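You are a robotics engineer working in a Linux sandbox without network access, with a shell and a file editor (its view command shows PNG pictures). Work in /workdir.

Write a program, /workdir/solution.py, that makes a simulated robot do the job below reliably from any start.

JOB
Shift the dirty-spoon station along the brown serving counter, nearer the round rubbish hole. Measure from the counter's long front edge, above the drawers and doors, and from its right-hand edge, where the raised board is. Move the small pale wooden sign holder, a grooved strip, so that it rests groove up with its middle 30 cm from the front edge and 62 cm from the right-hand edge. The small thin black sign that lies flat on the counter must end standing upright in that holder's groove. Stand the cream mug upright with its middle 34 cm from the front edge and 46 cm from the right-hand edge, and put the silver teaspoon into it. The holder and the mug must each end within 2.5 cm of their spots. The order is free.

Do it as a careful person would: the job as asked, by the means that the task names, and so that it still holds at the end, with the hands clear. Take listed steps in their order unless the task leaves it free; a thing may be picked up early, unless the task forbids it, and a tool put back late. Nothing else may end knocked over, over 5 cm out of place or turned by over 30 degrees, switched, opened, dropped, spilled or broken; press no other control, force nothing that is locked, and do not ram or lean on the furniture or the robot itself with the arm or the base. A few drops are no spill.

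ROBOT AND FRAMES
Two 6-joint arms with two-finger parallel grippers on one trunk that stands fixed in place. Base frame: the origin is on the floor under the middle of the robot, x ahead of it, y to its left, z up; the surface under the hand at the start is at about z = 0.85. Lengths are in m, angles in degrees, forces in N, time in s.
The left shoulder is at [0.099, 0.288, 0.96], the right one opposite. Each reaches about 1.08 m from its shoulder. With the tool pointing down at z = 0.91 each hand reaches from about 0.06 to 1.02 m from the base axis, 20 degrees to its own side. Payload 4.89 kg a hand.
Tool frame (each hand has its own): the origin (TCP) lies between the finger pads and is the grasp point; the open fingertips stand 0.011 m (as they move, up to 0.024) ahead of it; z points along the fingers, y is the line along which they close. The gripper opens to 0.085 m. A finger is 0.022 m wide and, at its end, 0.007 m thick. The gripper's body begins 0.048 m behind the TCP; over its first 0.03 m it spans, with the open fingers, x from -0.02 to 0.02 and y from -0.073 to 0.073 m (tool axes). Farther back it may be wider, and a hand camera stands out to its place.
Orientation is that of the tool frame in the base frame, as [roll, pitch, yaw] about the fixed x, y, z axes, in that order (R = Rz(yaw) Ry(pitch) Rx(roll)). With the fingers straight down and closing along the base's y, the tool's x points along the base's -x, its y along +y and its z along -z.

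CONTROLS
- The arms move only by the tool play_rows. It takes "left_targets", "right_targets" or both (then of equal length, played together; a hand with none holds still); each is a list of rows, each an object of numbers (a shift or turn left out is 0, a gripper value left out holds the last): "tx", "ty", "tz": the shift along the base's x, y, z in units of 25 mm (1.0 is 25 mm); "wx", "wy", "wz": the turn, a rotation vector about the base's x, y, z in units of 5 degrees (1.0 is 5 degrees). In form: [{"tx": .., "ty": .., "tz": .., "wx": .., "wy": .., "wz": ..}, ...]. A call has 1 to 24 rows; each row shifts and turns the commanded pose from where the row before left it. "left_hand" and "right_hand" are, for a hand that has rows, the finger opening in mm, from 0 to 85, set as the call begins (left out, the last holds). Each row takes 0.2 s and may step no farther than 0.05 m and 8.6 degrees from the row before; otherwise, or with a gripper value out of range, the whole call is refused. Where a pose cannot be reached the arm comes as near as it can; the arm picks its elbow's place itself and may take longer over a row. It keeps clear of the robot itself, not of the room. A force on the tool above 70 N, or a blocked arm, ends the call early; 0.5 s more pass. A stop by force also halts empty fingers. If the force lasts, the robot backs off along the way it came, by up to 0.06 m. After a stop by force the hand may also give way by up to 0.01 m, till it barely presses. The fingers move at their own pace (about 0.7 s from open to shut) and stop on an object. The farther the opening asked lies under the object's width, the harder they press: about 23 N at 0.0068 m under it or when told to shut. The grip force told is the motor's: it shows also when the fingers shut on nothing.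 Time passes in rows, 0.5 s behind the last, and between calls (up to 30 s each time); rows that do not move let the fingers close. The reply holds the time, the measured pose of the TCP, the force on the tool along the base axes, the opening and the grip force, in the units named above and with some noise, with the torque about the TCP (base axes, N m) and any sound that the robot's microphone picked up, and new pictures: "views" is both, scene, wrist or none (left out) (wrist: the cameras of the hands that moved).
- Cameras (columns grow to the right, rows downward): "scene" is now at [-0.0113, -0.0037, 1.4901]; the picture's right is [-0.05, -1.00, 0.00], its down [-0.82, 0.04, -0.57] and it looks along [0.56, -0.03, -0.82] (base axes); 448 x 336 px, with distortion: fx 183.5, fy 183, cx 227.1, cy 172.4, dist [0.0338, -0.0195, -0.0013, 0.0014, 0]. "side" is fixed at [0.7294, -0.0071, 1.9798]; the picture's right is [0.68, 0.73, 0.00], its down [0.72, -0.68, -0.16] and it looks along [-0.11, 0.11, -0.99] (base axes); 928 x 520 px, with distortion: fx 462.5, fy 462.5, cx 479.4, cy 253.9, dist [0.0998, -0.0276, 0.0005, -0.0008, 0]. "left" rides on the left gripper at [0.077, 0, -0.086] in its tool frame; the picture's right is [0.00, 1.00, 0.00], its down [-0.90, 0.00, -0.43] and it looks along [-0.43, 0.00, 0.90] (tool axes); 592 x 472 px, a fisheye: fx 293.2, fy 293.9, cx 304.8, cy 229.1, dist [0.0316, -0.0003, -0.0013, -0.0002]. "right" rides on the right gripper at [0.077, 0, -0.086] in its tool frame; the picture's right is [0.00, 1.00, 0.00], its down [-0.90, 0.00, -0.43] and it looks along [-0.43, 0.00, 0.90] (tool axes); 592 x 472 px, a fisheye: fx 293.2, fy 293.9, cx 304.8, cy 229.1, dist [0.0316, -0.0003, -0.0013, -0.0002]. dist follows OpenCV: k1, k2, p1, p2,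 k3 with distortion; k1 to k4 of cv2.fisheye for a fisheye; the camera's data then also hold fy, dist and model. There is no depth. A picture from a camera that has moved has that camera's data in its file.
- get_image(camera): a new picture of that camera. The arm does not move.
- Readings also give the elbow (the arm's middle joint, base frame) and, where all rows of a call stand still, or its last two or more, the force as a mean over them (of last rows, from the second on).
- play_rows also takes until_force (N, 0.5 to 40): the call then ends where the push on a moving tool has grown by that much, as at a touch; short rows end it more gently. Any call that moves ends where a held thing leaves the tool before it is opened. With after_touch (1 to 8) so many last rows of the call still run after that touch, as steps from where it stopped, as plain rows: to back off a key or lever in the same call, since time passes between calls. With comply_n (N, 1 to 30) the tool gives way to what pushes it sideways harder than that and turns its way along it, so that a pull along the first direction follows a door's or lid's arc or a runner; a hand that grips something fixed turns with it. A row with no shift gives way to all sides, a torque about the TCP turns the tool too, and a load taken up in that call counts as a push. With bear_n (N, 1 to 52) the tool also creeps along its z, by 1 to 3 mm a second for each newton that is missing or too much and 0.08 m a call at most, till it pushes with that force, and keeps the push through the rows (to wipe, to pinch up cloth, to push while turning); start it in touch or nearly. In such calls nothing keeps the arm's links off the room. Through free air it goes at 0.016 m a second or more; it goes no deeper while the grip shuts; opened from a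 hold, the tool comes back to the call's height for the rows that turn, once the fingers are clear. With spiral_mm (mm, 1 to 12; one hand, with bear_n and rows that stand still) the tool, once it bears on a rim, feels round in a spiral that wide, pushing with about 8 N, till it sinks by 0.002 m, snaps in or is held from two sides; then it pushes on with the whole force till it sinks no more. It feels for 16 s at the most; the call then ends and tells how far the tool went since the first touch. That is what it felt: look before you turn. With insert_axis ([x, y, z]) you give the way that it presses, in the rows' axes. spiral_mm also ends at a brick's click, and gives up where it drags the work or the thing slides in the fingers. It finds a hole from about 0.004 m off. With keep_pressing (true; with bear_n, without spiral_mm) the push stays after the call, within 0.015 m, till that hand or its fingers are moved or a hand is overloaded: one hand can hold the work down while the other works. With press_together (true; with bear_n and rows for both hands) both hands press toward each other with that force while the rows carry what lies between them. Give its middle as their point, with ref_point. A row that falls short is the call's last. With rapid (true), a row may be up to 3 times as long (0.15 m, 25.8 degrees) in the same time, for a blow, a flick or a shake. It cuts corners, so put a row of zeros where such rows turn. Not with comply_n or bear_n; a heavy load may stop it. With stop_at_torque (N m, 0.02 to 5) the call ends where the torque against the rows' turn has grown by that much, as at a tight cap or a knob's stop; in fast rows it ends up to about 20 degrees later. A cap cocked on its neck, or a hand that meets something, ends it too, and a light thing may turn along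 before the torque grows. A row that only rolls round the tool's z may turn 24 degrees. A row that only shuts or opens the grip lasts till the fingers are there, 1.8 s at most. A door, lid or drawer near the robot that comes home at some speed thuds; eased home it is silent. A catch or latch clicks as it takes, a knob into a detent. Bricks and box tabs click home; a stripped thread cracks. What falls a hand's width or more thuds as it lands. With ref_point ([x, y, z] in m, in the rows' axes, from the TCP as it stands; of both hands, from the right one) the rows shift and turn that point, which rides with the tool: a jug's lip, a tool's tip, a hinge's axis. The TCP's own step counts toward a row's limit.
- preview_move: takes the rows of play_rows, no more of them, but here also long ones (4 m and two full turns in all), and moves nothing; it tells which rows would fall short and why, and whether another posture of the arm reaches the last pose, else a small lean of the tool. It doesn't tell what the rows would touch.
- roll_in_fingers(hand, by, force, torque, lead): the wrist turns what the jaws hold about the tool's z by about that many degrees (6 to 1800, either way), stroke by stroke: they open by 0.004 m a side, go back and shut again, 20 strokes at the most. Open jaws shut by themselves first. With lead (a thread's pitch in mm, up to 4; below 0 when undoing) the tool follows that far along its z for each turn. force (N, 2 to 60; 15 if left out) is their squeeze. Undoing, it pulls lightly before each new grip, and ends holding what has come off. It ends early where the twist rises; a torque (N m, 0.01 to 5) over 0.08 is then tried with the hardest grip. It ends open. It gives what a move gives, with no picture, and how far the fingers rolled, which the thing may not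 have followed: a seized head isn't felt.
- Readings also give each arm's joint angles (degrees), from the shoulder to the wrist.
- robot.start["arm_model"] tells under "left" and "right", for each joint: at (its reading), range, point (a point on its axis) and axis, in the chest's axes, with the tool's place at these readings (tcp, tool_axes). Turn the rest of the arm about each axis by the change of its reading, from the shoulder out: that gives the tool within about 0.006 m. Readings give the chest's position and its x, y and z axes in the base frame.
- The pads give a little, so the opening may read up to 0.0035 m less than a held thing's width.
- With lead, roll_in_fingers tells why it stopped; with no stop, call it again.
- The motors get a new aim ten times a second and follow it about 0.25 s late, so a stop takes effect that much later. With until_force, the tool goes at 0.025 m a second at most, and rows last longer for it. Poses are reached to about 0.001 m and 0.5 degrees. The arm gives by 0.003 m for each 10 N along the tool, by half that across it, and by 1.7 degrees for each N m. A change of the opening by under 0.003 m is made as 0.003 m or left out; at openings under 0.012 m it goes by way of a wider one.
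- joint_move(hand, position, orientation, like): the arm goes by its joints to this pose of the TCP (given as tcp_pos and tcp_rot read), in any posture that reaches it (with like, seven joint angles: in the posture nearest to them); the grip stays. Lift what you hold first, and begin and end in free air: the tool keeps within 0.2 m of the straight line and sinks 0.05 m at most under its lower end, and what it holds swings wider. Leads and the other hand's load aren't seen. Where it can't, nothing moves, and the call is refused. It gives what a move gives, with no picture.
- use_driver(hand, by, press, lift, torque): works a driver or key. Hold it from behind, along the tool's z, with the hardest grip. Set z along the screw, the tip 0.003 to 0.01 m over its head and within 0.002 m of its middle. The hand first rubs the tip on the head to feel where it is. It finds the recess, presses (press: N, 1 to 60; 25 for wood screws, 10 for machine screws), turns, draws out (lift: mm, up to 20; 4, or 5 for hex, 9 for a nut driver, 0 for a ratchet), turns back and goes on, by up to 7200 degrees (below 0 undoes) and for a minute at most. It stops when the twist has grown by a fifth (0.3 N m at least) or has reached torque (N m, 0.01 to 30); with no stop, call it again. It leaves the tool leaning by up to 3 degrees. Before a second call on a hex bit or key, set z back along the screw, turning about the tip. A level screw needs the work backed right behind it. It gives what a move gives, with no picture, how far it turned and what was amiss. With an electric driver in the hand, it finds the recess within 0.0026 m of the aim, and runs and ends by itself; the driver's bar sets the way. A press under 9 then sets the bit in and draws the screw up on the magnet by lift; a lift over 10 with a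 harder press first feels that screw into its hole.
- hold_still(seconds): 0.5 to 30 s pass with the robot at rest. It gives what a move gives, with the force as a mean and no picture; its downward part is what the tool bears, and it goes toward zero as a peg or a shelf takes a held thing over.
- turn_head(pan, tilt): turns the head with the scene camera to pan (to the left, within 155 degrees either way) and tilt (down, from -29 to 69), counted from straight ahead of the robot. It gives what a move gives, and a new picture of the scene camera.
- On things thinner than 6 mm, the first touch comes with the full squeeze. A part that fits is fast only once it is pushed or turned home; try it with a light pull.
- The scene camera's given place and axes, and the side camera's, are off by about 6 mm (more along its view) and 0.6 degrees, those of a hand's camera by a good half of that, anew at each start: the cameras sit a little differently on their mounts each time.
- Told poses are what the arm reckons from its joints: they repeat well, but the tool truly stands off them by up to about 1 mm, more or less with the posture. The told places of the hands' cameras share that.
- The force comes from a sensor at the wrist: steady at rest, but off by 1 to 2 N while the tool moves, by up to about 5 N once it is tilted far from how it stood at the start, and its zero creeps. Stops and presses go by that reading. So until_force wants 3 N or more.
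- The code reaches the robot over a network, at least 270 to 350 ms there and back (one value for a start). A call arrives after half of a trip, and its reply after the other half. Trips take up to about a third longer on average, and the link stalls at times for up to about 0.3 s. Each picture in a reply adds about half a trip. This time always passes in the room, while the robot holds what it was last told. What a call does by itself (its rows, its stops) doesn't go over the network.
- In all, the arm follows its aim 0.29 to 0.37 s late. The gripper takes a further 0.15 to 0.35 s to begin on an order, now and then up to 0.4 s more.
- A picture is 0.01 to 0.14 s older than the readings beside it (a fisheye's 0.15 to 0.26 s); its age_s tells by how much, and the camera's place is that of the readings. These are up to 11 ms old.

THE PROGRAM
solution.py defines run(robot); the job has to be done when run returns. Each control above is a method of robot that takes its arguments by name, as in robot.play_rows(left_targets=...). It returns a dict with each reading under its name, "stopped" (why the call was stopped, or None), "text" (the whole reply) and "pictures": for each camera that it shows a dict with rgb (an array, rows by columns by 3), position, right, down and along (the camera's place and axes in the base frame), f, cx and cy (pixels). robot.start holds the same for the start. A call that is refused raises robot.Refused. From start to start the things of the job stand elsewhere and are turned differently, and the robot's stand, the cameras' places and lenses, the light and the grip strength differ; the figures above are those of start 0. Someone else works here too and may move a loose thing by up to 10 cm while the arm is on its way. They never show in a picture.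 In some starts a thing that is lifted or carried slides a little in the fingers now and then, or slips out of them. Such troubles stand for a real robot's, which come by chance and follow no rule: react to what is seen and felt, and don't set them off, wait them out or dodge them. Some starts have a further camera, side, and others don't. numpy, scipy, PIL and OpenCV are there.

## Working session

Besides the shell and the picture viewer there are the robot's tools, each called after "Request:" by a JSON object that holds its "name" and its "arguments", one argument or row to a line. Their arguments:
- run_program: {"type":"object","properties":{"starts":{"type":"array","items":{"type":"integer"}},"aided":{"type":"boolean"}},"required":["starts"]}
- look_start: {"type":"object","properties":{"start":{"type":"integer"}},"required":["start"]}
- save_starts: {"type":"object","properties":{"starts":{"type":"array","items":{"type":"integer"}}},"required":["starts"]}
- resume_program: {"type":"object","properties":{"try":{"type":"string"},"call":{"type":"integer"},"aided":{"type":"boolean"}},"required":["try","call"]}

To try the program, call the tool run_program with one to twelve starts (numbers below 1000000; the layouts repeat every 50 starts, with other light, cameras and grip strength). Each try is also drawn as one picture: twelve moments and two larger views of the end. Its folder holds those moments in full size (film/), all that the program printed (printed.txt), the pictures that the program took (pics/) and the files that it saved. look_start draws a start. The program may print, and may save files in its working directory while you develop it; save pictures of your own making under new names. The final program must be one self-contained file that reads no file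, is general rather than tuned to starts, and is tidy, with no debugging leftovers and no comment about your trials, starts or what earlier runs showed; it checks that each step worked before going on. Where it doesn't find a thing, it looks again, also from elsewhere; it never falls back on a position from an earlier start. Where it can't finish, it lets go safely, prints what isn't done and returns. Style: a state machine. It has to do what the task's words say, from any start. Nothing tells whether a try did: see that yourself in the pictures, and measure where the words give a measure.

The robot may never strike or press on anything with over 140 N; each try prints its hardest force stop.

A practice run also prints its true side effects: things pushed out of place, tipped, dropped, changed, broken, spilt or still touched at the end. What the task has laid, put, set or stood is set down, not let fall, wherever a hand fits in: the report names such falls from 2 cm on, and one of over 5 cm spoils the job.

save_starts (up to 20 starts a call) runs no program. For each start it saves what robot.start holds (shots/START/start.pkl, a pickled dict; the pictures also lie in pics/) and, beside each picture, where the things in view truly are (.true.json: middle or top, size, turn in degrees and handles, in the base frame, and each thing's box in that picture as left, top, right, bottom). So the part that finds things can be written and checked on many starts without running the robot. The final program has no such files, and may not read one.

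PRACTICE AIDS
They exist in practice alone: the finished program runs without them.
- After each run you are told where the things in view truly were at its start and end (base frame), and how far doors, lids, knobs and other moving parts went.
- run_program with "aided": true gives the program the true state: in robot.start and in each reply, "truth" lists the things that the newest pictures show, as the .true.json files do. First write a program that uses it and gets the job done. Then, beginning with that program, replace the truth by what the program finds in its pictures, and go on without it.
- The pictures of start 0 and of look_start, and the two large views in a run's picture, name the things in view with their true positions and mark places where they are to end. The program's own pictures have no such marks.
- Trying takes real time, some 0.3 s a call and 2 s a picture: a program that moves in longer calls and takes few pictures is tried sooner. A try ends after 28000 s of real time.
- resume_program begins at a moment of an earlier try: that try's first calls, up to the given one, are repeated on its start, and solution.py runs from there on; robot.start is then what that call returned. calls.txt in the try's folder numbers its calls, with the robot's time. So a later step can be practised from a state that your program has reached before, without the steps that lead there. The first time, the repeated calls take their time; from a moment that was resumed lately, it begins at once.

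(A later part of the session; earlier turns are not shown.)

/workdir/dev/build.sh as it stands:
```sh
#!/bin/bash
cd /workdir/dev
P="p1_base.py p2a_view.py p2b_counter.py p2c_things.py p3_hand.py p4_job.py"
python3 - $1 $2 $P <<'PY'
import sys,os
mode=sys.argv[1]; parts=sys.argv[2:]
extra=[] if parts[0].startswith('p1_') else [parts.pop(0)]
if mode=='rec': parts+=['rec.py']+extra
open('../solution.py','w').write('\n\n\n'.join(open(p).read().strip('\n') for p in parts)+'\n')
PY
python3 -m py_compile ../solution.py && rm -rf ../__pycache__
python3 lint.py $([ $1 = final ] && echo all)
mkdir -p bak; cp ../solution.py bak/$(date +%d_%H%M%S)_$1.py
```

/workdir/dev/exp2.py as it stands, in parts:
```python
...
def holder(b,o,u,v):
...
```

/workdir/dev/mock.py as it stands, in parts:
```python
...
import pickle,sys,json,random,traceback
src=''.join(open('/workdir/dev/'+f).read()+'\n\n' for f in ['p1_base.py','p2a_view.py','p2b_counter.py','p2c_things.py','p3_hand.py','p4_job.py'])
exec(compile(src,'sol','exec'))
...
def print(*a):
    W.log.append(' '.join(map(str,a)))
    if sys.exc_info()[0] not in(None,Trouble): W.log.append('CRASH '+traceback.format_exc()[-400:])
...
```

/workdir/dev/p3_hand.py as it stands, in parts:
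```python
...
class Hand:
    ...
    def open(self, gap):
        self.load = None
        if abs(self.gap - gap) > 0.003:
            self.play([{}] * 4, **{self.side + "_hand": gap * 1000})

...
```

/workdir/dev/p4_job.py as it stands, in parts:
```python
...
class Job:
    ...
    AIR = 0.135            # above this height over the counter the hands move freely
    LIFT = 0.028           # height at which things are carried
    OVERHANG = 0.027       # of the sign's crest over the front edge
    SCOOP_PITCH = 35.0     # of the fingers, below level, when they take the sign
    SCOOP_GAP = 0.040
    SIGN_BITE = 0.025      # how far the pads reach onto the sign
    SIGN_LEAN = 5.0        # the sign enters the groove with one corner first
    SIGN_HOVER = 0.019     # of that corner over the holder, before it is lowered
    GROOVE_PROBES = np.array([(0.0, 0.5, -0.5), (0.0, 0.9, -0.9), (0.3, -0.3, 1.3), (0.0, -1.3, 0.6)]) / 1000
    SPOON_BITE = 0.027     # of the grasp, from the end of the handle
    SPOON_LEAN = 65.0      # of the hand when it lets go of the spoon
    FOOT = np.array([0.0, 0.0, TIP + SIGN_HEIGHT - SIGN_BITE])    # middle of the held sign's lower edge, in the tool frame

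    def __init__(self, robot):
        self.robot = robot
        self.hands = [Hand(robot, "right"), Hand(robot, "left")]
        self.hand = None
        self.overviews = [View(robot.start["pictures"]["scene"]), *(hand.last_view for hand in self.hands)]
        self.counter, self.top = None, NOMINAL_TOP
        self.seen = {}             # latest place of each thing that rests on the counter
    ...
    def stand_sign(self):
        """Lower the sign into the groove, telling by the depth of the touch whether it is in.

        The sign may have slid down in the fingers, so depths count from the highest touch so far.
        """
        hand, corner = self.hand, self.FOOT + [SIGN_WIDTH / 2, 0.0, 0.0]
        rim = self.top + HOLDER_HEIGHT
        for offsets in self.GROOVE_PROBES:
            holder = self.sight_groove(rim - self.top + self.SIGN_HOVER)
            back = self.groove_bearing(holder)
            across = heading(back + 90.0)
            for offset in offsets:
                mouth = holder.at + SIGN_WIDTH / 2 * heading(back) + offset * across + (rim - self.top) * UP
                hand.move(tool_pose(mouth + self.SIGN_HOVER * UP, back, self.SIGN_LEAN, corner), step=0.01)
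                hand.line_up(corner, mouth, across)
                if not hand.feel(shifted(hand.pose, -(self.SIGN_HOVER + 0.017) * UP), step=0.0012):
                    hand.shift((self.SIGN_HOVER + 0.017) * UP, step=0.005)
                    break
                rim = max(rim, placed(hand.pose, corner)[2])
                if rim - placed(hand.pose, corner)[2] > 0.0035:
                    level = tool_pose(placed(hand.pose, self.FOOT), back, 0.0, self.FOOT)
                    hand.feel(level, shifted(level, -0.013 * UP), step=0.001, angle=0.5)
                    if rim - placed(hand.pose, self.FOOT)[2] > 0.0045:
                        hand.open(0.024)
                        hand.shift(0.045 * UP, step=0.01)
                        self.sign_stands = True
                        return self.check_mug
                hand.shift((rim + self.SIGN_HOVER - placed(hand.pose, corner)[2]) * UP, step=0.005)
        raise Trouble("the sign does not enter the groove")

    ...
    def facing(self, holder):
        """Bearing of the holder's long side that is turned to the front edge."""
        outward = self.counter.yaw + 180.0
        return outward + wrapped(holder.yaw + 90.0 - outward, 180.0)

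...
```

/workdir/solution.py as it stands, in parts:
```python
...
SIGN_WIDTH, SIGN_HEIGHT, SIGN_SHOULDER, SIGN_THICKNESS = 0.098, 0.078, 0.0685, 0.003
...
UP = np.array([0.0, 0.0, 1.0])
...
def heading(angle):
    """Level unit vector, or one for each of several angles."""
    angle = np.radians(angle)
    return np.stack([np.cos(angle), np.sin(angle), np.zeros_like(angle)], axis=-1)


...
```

```bash
cd /workdir/dev; cat > t34.py <<'E'
import glob,numpy as np
allr=[]
for f in sorted(glob.glob('/workdir/runs/020_*/log.txt')):
    R=np.array([[float(x) for x in l.split()[1:]] for l in open(f) if l.startswith('PROBE')])
    # columns: round, edge, asked, lined, at touch, z, depth, inward
    top=np.percentile(R[:,5],85); hit=R[:,5]<top-7; mid=(R[:,5]<top-2.5)&~hit
    print(f.split('/')[-2],'edge',R[:,1].mean().round(2),R[:,1].std().round(2),'rim',round(top,1),'lined-asked sd',(R[:,3]-R[:,2]).std().round(2),'touch-lined',(R[:,4]-R[:,3]).mean().round(2),(R[:,4]-R[:,3]).std().round(2),'inward',R[0,7])
    o=np.argsort(R[:,3]); print('   ',' '.join('%.1f%s'%(R[i,3],'+' if hit[i] else '~' if mid[i] else '.') for i in o))
    print('    z of hits',sorted(R[hit|mid,5].tolist()))
    allr+=[(a,a-e,h) for a,e,h in zip(R[:,3],R[:,1],hit)]
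A=np.array(allr)
for c,name in((0,'raw'),(1,'edge-corrected')):
    print(name,[(round(float(lo),1),'%d/%d'%(A[m,2].sum(),m.sum())) for lo in np.arange(-1.5,1.5,.3) for m in [(A[:,c]>=lo)&(A[:,c]<lo+.3)] if m.any()])
E
python3 t34.py; sed -n '/^def measure_counter/,/^def measure_mount/p' p2b_counter.py
```

```text
020_start215 edge 0.33 0.14 rim 12.1 lined-asked sd 0.33 touch-lined -0.13 0.37 inward 0.0
    -1.5. -1.4. -1.1. -0.7. -0.7~ -0.6. -0.6~ -0.5~ -0.3. -0.3~ -0.3+ -0.3+ -0.2~ -0.2~ -0.1+ -0.1. -0.1+ 0.1~ 0.1+ 0.1. 0.3. 0.8. 0.8~ 1.2.
    z of hits [-5.3, -3.7, -2.8, 1.6, 1.9, 5.5, 5.5, 5.6, 6.0, 6.0, 6.7, 7.2, 7.6]
020_start222 edge -0.6 0.16 rim 3.3 lined-asked sd 0.18 touch-lined -0.15 0.28 inward 0.0
    -1.2+ -1.0. -0.9. -0.9+ -0.8+ -0.6. -0.5. -0.5. -0.5+ -0.4. -0.3. -0.3. -0.3. -0.2. -0.0. 0.2. 0.2. 0.3. 0.3. 0.6. 0.7. 0.7. 0.7. 0.7. 0.9. 0.9. 0.9. 0.9.
    z of hits [-7.8, -7.5, -7.5, -7.4]
020_start223 edge -0.36 0.11 rim 2.5 lined-asked sd 0.19 touch-lined -0.17 0.3 inward 0.0
    -1.4. -1.2. -0.9. -0.8. -0.6+ -0.6+ -0.5. -0.5. -0.4+ -0.1+ 0.0. 0.1+ 0.2+ 0.2. 0.4. 0.4. 0.5. 0.5. 0.6. 0.7. 1.0. 1.1.
    z of hits [-8.5, -8.4, -8.4, -8.3, -8.3, -8.2]
020_start224 edge -0.28 0.21 rim 3.5 lined-asked sd 0.32 touch-lined -0.16 0.26 inward 0.0
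    -1.3. -1.2. -1.0. -0.9. -0.9. -0.9. -0.6. -0.5. -0.4+ -0.3+ -0.3+ -0.3. -0.3+ -0.2+ -0.1. -0.1. 0.1. 0.2. 0.2. 0.2. 0.2. 0.3. 0.4. 0.4+ 0.5. 0.9. 1.1. 1.4. 1.4.
    z of hits [-7.6, -7.5, -7.4, -7.3, -7.3, -7.3]
raw [(-1.5, '0/5'), (-1.2, '2/10'), (-0.9, '2/8'), (-0.6, '7/19'), (-0.3, '6/15'), (0.0, '3/16'), (0.3, '1/11'), (0.6, '0/10'), (0.9, '0/6'), (1.2, '0/2')]
edge-corrected [(-1.5, '0/1'), (-1.2, '0/5'), (-0.9, '1/10'), (-0.6, '8/17'), (-0.3, '6/14'), (0.0, '2/10'), (0.3, '4/14'), (0.6, '0/11'), (0.9, '0/6'), (1.2, '0/8')]
def measure_counter(views, rough):
    """The counter's front and right-hand edges, from hand camera views that go along it to the right."""
    across = np.arange(-0.08, 0.08, 0.001)
    front = np.vstack([border(view, lying(rough.point(0.0, rough.measure(view.position)[1]), rough.yaw),
                              across, np.arange(-0.2, 0.2, 0.004)) for view in views])
    depths, sides = rough.measure(front)
    if len(front) < 80:
        raise Trouble("too little of the counter's front edge is seen")
    line = [0.0, np.median(depths)]
    for scale in (0.01, 0.003, 0.001):
        line = least_squares(lambda x: np.polyval(x, sides) - depths, line, loss="cauchy", f_scale=scale).x
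    on_line = sides[np.abs(np.polyval(line, sides) - depths) < 0.002]
    if len(on_line) < 80 or np.ptp(on_line) < 0.5:
        raise Trouble("the counter's front edge is not seen as a straight line")
    yaw = rough.yaw - math.degrees(math.atan(line[0]))
    counter = CounterTop(rough.point(line[1] - EDGE_ROUNDING, 0.0), yaw, rough.length)

    right = counter.measure(border(views[-1], lying(counter.point(0.2, 0.0), counter.yaw + 90.0),
                                   np.arange(-0.17, 0.17, 0.001), np.arange(-0.1, 0.1, 0.003)))[1]
    agreeing = np.abs(right - right[:, None]) < 0.002
    if len(right) == 0 or agreeing.sum(axis=1).max() < 20:
        raise Trouble("the counter's right-hand edge is not seen")
    end = np.mean(right[agreeing[np.argmax(agreeing.sum(axis=1))]])
    return CounterTop(counter.point(0.0, end), counter.yaw, rough.length - end)
```

```bash
cd /workdir/dev; python3 - <<'E'
s=open('p4_job.py').read()
old="    GROOVE_PROBES = np.array([(0.0, 0.5, -0.5), (0.0, 0.9, -0.9), (0.3, -0.3, 1.3), (0.0, -1.3, 0.6)]) / 1000\n"
assert old in s
s=s.replace(old,'')
old="    FOOT = np.array("
s=s.replace(old,'''    FACE_BIAS = 0.0003     # seen from the front, the holder's pale side makes it look this much nearer
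    # Offsets across the groove at which the sign is lowered, with a new look at the holder before each group.
    GROOVE_PROBES = np.array([(0.0, 0.4, -0.4), (0.0, -0.7, 0.7), (0.2, -0.2, 1.1), (0.0, -1.1, 0.5), (-0.5, 1.6, -1.6)]) / 1000
'''+old)
old='''            across = heading(back + 90.0)
            for offset in offsets:
                mouth = holder.at + SIGN_WIDTH / 2 * heading(back) + offset * across + (rim - self.top) * UP
'''
assert old in s
s=s.replace(old,'''            across = -heading(self.facing(holder))
            for offset in offsets + self.FACE_BIAS:
                mouth = holder.at + SIGN_WIDTH / 2 * heading(back) + offset * across + (rim - self.top) * UP
''')
open('p4_job.py','w').write(s)
E
export OMP_NUM_THREADS=1; timeout 560 python3 mock.py 1000 1360; ./build.sh final; wc -l ../solution.py; awk '{ if (length($0)>m) m=length($0) } END {print m}' ../solution.py
```

```text
1171 (0, -0.46, 0.74) {} shove holder uv[0.39 0.98] | move_holder: no hand can take the holder toward its spot | Not done: the holder is not on its spot.
1202 (0, -0.51, 0.79) {('food', 'move_holder'): -28} shove holder uv[0.35 1.1 ] | Done: the mug and the holder are on their spots, with the spoon and the sign in them.
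odd 2 raked ok 23
unused local good measure_mount
unused local mount misfit
unused local top misfit
unused local across measure_counter
unused local stops edge
unused local cheek outlines
unused local weight candidates
unused local about take_sign
unused local height posts
unused local from_right plan_carry
unused local flip slide
longest line 128 lines 1537
1537 ../solution.py
128
```

```bash
cd /workdir/dev; sed -n '1,/^def measure_counter/p' p2b_counter.py; sed -n '/^def measure_mount/,$p' p2b_counter.py; grep -n "#" ../solution.py | grep -v "# ---" | cut -c1-170
```

```text
# --------------------------------------------------------------- the counter

def orangeness(rgb):
    """About 0.8 on the counter's wood, 0.45 on cream and 0 on grey."""
    return (rgb[..., 0] - rgb[..., 2]) / (rgb[..., 0] + 25.0)


def woodness(rgb):
    return np.clip(orangeness(rgb) / 0.4 - 0.5, 0.0, 1.0)


def measure_mount(views, patch):
    """Correction of a camera's told pose, and the counter's height, that make views of the grain agree."""
    span = np.arange(-0.16, 0.16, 0.001)
    grid = plane_grid(lying(patch, 0.0), span, span)
    grains, usable = [], []
    for view in views:
        rgb, visible = view.sample(view.rgb, grid)
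        shade = np.log(rgb[..., 0] + rgb[..., 1] + 20.0)
        grain = cv2.GaussianBlur(shade, (0, 0), 1.0) - cv2.GaussianBlur(shade, (0, 0), 6.0)
        grain /= np.sqrt(cv2.GaussianBlur(grain * grain, (0, 0), 10.0) + 1e-4)
        grains.append(np.clip(128 + 45 * grain, 0, 255).astype(np.uint8))
        wood = visible & (cv2.GaussianBlur(woodness(rgb), (0, 0), 1.5) > 0.6)
        usable.append(cv2.erode(wood.astype(np.uint8), np.ones((27, 27), np.uint8)))
    matches = []
    for a, b in combinations(range(len(views)), 2):
        here = cv2.goodFeaturesToTrack(grains[a], 120, 0.05, 10, mask=usable[a] & usable[b], blockSize=15)
        if here is None:
            continue
        there = cv2.calcOpticalFlowPyrLK(grains[a], grains[b], here, None, winSize=(29, 29), maxLevel=2)[0]
        again = cv2.calcOpticalFlowPyrLK(grains[b], grains[a], there, None, winSize=(29, 29), maxLevel=2)[0]
        good = np.linalg.norm(again - here, axis=-1) < 0.3
        matches.append([(views[i], grid[0, 0] + np.pad(0.001 * cells[good], ((0, 0), (0, 1))))
                        for i, cells in ((a, here), (b, there))])
    if sum(len(match[0][1]) for match in matches) < 40:
        raise Trouble("too little of the wood's grain is seen to measure the camera")

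    def unpack(values):
        return pose(0.004 * values[:3], cv2.Rodrigues(0.007 * values[3:6])[0]), patch[2] + 0.01 * values[6]

    def misfit(values):
        mount, top = unpack(values)
        spots = [[view.recast(points, mount, top) for view, points in match] for match in matches]
        return np.concatenate([(first - second)[:, :2].ravel() / 0.0005 for first, second in spots] + [values])

    values = least_squares(misfit, np.zeros(7), loss="soft_l1").x
    values = least_squares(misfit, values, loss="cauchy").x
    if np.median(np.abs(misfit(values))) > 1.5:
        raise Trouble("the views of the wood's grain do not agree")
    return unpack(values)


def rough_counter(views, top):
    """The counter as views from afar show it: its front edge is the longest border of bright wood."""
    cues = [np.log(np.maximum(view.rgb[..., 0] - view.rgb[..., 2], 0.0) + 25.0) for view in views]
    depths, sides = np.arange(0.1, 0.9, 0.005), np.arange(-1.3, 1.3, 0.01)
    best, counter = 0.0, None
    for yaw in np.arange(-100.0, 100.0, 1.0):
        frame = lying(top * UP, yaw)
        grid, rise = plane_grid(frame, depths, sides), 0.0
        for view, cue in zip(views, cues):
            image, visible = view.sample(cue, grid)
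            visible &= np.linalg.norm(grid - view.position, axis=-1) < 2.5 * (view.position[2] - top)
            rise = np.maximum(rise, (image[:, 6:] - image[:, :-6]) * (visible[:, 6:] & visible[:, :-6]))
        total = np.cumsum(np.tanh(2.0 * (rise - 0.25)), axis=0)
        runs = total - np.minimum.accumulate(total, axis=0)
        last, column = np.unravel_index(np.argmax(runs), runs.shape)
        if runs[last, column] > best:
            best, first = runs[last, column], np.argmin(total[:last + 1, column])
            counter = CounterTop(placed(frame, [depths[column + 3], sides[first], 0.0]), yaw, sides[last] - sides[first])
    if counter is None or counter.length < 0.9:
        raise Trouble("the pictures do not show the counter's front edge")
    return counter


def border(view, frame, xs, ys):
    """For each y of a frame's xy plane, the point at which the wood most clearly begins along x."""
    grid = plane_grid(frame, xs, ys)
    rgb, visible = view.sample(cv2.GaussianBlur(view.rgb, (0, 0), 0.7), grid)
    wood, glow = woodness(rgb), rgb[..., 0] - rgb[..., 2]
    points = []
    for row in range(len(ys)):
        rise = np.convolve(wood[row], np.r_[np.ones(12), 0.0, -np.ones(12)] / 12, "valid")
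        column = np.argmax(rise) + 12
        if rise.max() > 0.6 and visible[row, column - 12:column + 13].all():
            slope = np.gradient(glow[row])[column - 6:column + 7]
            weight = np.maximum(slope - 0.5 * slope.max(), 0.0) + 1e-9
            points.append(weight @ grid[row, column - 6:column + 7] / weight.sum())
    return np.reshape(points, (-1, 3))


def measure_counter(views, rough):
def measure_mount(views, patch):
    """Correction of a camera's told pose, and the counter's height, that make views of the grain agree."""
    span = np.arange(-0.16, 0.16, 0.001)
    grid = plane_grid(lying(patch, 0.0), span, span)
    grains, usable = [], []
    for view in views:
        rgb, visible = view.sample(view.rgb, grid)
        shade = np.log(rgb[..., 0] + rgb[..., 1] + 20.0)
        grain = cv2.GaussianBlur(shade, (0, 0), 1.0) - cv2.GaussianBlur(shade, (0, 0), 6.0)
        grain /= np.sqrt(cv2.GaussianBlur(grain * grain, (0, 0), 10.0) + 1e-4)
        grains.append(np.clip(128 + 45 * grain, 0, 255).astype(np.uint8))
        wood = visible & (cv2.GaussianBlur(woodness(rgb), (0, 0), 1.5) > 0.6)
        usable.append(cv2.erode(wood.astype(np.uint8), np.ones((27, 27), np.uint8)))
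    matches = []
    for a, b in combinations(range(len(views)), 2):
        here = cv2.goodFeaturesToTrack(grains[a], 120, 0.05, 10, mask=usable[a] & usable[b], blockSize=15)
        if here is None:
            continue
        there = cv2.calcOpticalFlowPyrLK(grains[a], grains[b], here, None, winSize=(29, 29), maxLevel=2)[0]
        again = cv2.calcOpticalFlowPyrLK(grains[b], grains[a], there, None, winSize=(29, 29), maxLevel=2)[0]
        good = np.linalg.norm(again - here, axis=-1) < 0.3
        matches.append([(views[i], grid[0, 0] + np.pad(0.001 * cells[good], ((0, 0), (0, 1))))
                        for i, cells in ((a, here), (b, there))])
    if sum(len(match[0][1]) for match in matches) < 40:
        raise Trouble("too little of the wood's grain is seen to measure the camera")

    def unpack(values):
        return pose(0.004 * values[:3], cv2.Rodrigues(0.007 * values[3:6])[0]), patch[2] + 0.01 * values[6]

    def misfit(values):
        mount, top = unpack(values)
        spots = [[view.recast(points, mount, top) for view, points in match] for match in matches]
        return np.concatenate([(first - second)[:, :2].ravel() / 0.0005 for first, second in spots] + [values])

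    values = least_squares(misfit, np.zeros(7), loss="soft_l1").x
    values = least_squares(misfit, values, loss="cauchy").x
    if np.median(np.abs(misfit(values))) > 1.5:
        raise Trouble("the views of the wood's grain do not agree")
    return unpack(values)


def rough_counter(views, top):
    """The counter as views from afar show it: its front edge is the longest border of bright wood."""
    cues = [np.log(np.maximum(view.rgb[..., 0] - view.rgb[..., 2], 0.0) + 25.0) for view in views]
    depths, sides = np.arange(0.1, 0.9, 0.005), np.arange(-1.3, 1.3, 0.01)
    best, counter = 0.0, None
    for yaw in np.arange(-100.0, 100.0, 1.0):
        frame = lying(top * UP, yaw)
        grid, rise = plane_grid(frame, depths, sides), 0.0
        for view, cue in zip(views, cues):
            image, visible = view.sample(cue, grid)
            visible &= np.linalg.norm(grid - view.position, axis=-1) < 2.5 * (view.position[2] - top)
            rise = np.maximum(rise, (image[:, 6:] - image[:, :-6]) * (visible[:, 6:] & visible[:, :-6]))
        total = np.cumsum(np.tanh(2.0 * (rise - 0.25)), axis=0)
        runs = total - np.minimum.accumulate(total, axis=0)
        last, column = np.unravel_index(np.argmax(runs), runs.shape)
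        if runs[last, column] > best:
            best, first = runs[last, column], np.argmin(total[:last + 1, column])
            counter = CounterTop(placed(frame, [depths[column + 3], sides[first], 0.0]), yaw, sides[last] - sides[first])
    if counter is None or counter.length < 0.9:
        raise Trouble("the pictures do not show the counter's front edge")
    return counter


def border(view, frame, xs, ys):
    """For each y of a frame's xy plane, the point at which the wood most clearly begins along x."""
    grid = plane_grid(frame, xs, ys)
    rgb, visible = view.sample(cv2.GaussianBlur(view.rgb, (0, 0), 0.7), grid)
    wood, glow = woodness(rgb), rgb[..., 0] - rgb[..., 2]
    points = []
    for row in range(len(ys)):
        rise = np.convolve(wood[row], np.r_[np.ones(12), 0.0, -np.ones(12)] / 12, "valid")
        column = np.argmax(rise) + 12
        if rise.max() > 0.6 and visible[row, column - 12:column + 13].all():
            slope = np.gradient(glow[row])[column - 6:column + 7]
            weight = np.maximum(slope - 0.5 * slope.max(), 0.0) + 1e-9
            points.append(weight @ grid[row, column - 6:column + 7] / weight.sum())
    return np.reshape(points, (-1, 3))


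def measure_counter(views, rough):
    """The counter's front and right-hand edges, from hand camera views that go along it to the right."""
    across = np.arange(-0.08, 0.08, 0.001)
    front = np.vstack([border(view, lying(rough.point(0.0, rough.measure(view.position)[1]), rough.yaw),
                              across, np.arange(-0.2, 0.2, 0.004)) for view in views])
    depths, sides = rough.measure(front)
    if len(front) < 80:
        raise Trouble("too little of the counter's front edge is seen")
    line = [0.0, np.median(depths)]
    for scale in (0.01, 0.003, 0.001):
        line = least_squares(lambda x: np.polyval(x, sides) - depths, line, loss="cauchy", f_scale=scale).x
    on_line = sides[np.abs(np.polyval(line, sides) - depths) < 0.002]
    if len(on_line) < 80 or np.ptp(on_line) < 0.5:
        raise Trouble("the counter's front edge is not seen as a straight line")
    yaw = rough.yaw - math.degrees(math.atan(line[0]))
    counter = CounterTop(rough.point(line[1] - EDGE_ROUNDING, 0.0), yaw, rough.length)

    right = counter.measure(border(views[-1], lying(counter.point(0.2, 0.0), counter.yaw + 90.0),
                                   np.arange(-0.17, 0.17, 0.001), np.arange(-0.1, 0.1, 0.003)))[1]
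    agreeing = np.abs(right - right[:, None]) < 0.002
    if len(right) == 0 or agreeing.sum(axis=1).max() < 20:
        raise Trouble("the counter's right-hand edge is not seen")
    end = np.mean(right[agreeing[np.argmax(agreeing.sum(axis=1))]])
    return CounterTop(counter.point(0.0, end), counter.yaw, rough.length - end)
18:# Distances from the front edge and from the right-hand edge.
24:FOOD_DEPTH, FOOD_HEIGHT = 0.45, 0.1    # the food stands along the back of the counter
26:MUG_MIDDLE = 0.007    # from its axis toward the handle
32:TIP, OPEN_TIP = 0.0235, 0.0115               # shut and open fingertips, ahead of the TCP
33:CAMERA_AT = np.array([0.077, 0.0, -0.086])   # hand camera in the tool frame
34:SIGHT = np.array([-0.14, 0.0, 0.99])         # its line of sight that is clear of the fingers
37:# Where a thing rests on the counter.  Its yaw points to the mug's handle, the
38:# spoon's bowl, the sign's crest, or either end of the holder.
339:# Cues that set a thing off from the wood, scaled so that a clear edge is a step of more than 1.
388:# The cue that sets a thing off from the wood, its outline's height, the turn after
389:# which that outline repeats, and the least match that counts as the thing.
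572:    RESERVE = np.radians([8.0, 3.0])    # from the low and high limits, so that the way to a planned pose is in reach
583:        limits[self.ELBOW] = 9.0, 157.0     # neither stretched out nor folded against the robot
584:        limits[self.WRIST] = 10.0, 165.0    # away from the wrist's singular postures
636:    # Balls around the fingers, the knuckles, the body and the camera: x, y, z, radius.
646:        self.mount = None    # correction of the camera's told pose, once it is measured
807:    AIR = 0.135            # above this height over the counter the hands move freely
808:    LIFT = 0.028           # height at which things are carried
809:    OVERHANG = 0.027       # of the sign's crest over the front edge
810:    SCOOP_PITCH = 35.0     # of the fingers, below level, when they take the sign
812:    SIGN_BITE = 0.025      # how far the pads reach onto the sign
813:    SIGN_LEAN = 5.0        # the sign enters the groove with one corner first
814:    SIGN_HOVER = 0.019     # of that corner over the holder, before it is lowered
815:    SPOON_BITE = 0.027     # of the grasp, from the end of the handle
816:    SPOON_LEAN = 65.0      # of the hand when it lets go of the spoon
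817:    FACE_BIAS = 0.0003     # seen from the front, the holder's pale side makes it look this much nearer
818:    # Offsets across the groove at which the sign is lowered, with a new look at the holder before each group.
820:    FOOT = np.array([0.0, 0.0, TIP + SIGN_HEIGHT - SIGN_BITE])    # middle of the held sign's lower edge, in the tool frame
828:        self.seen = {}             # latest place of each thing that rests on the counter
829:        self.doubted = {}          # places that a close view did not bear out
830:        self.spoon_lean = None     # bearing of the spoon's handle while it is in the mug
831:        self.spoon_grasp = None    # tool pose with which the held spoon was taken
832:        self.fallen = None         # points of a sign that lies on or against the holder
835:        self.face_up = False       # of the sign, as it lies
854:            except Exception as trouble:    # whatever went wrong, let go safely and check again
900:            self.seen[MUG] = Place(mug.at, last.yaw)    # the spoon's handle could be taken for the mug's
1028:                hand.move(*turning, angle=6.0)    # so that its text faces the front
1217:            self.seen.pop(SPOON, None)    # it may be in the mug
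1450:        # Shutting the fingers lifts the crest by the last half of their gap.
```

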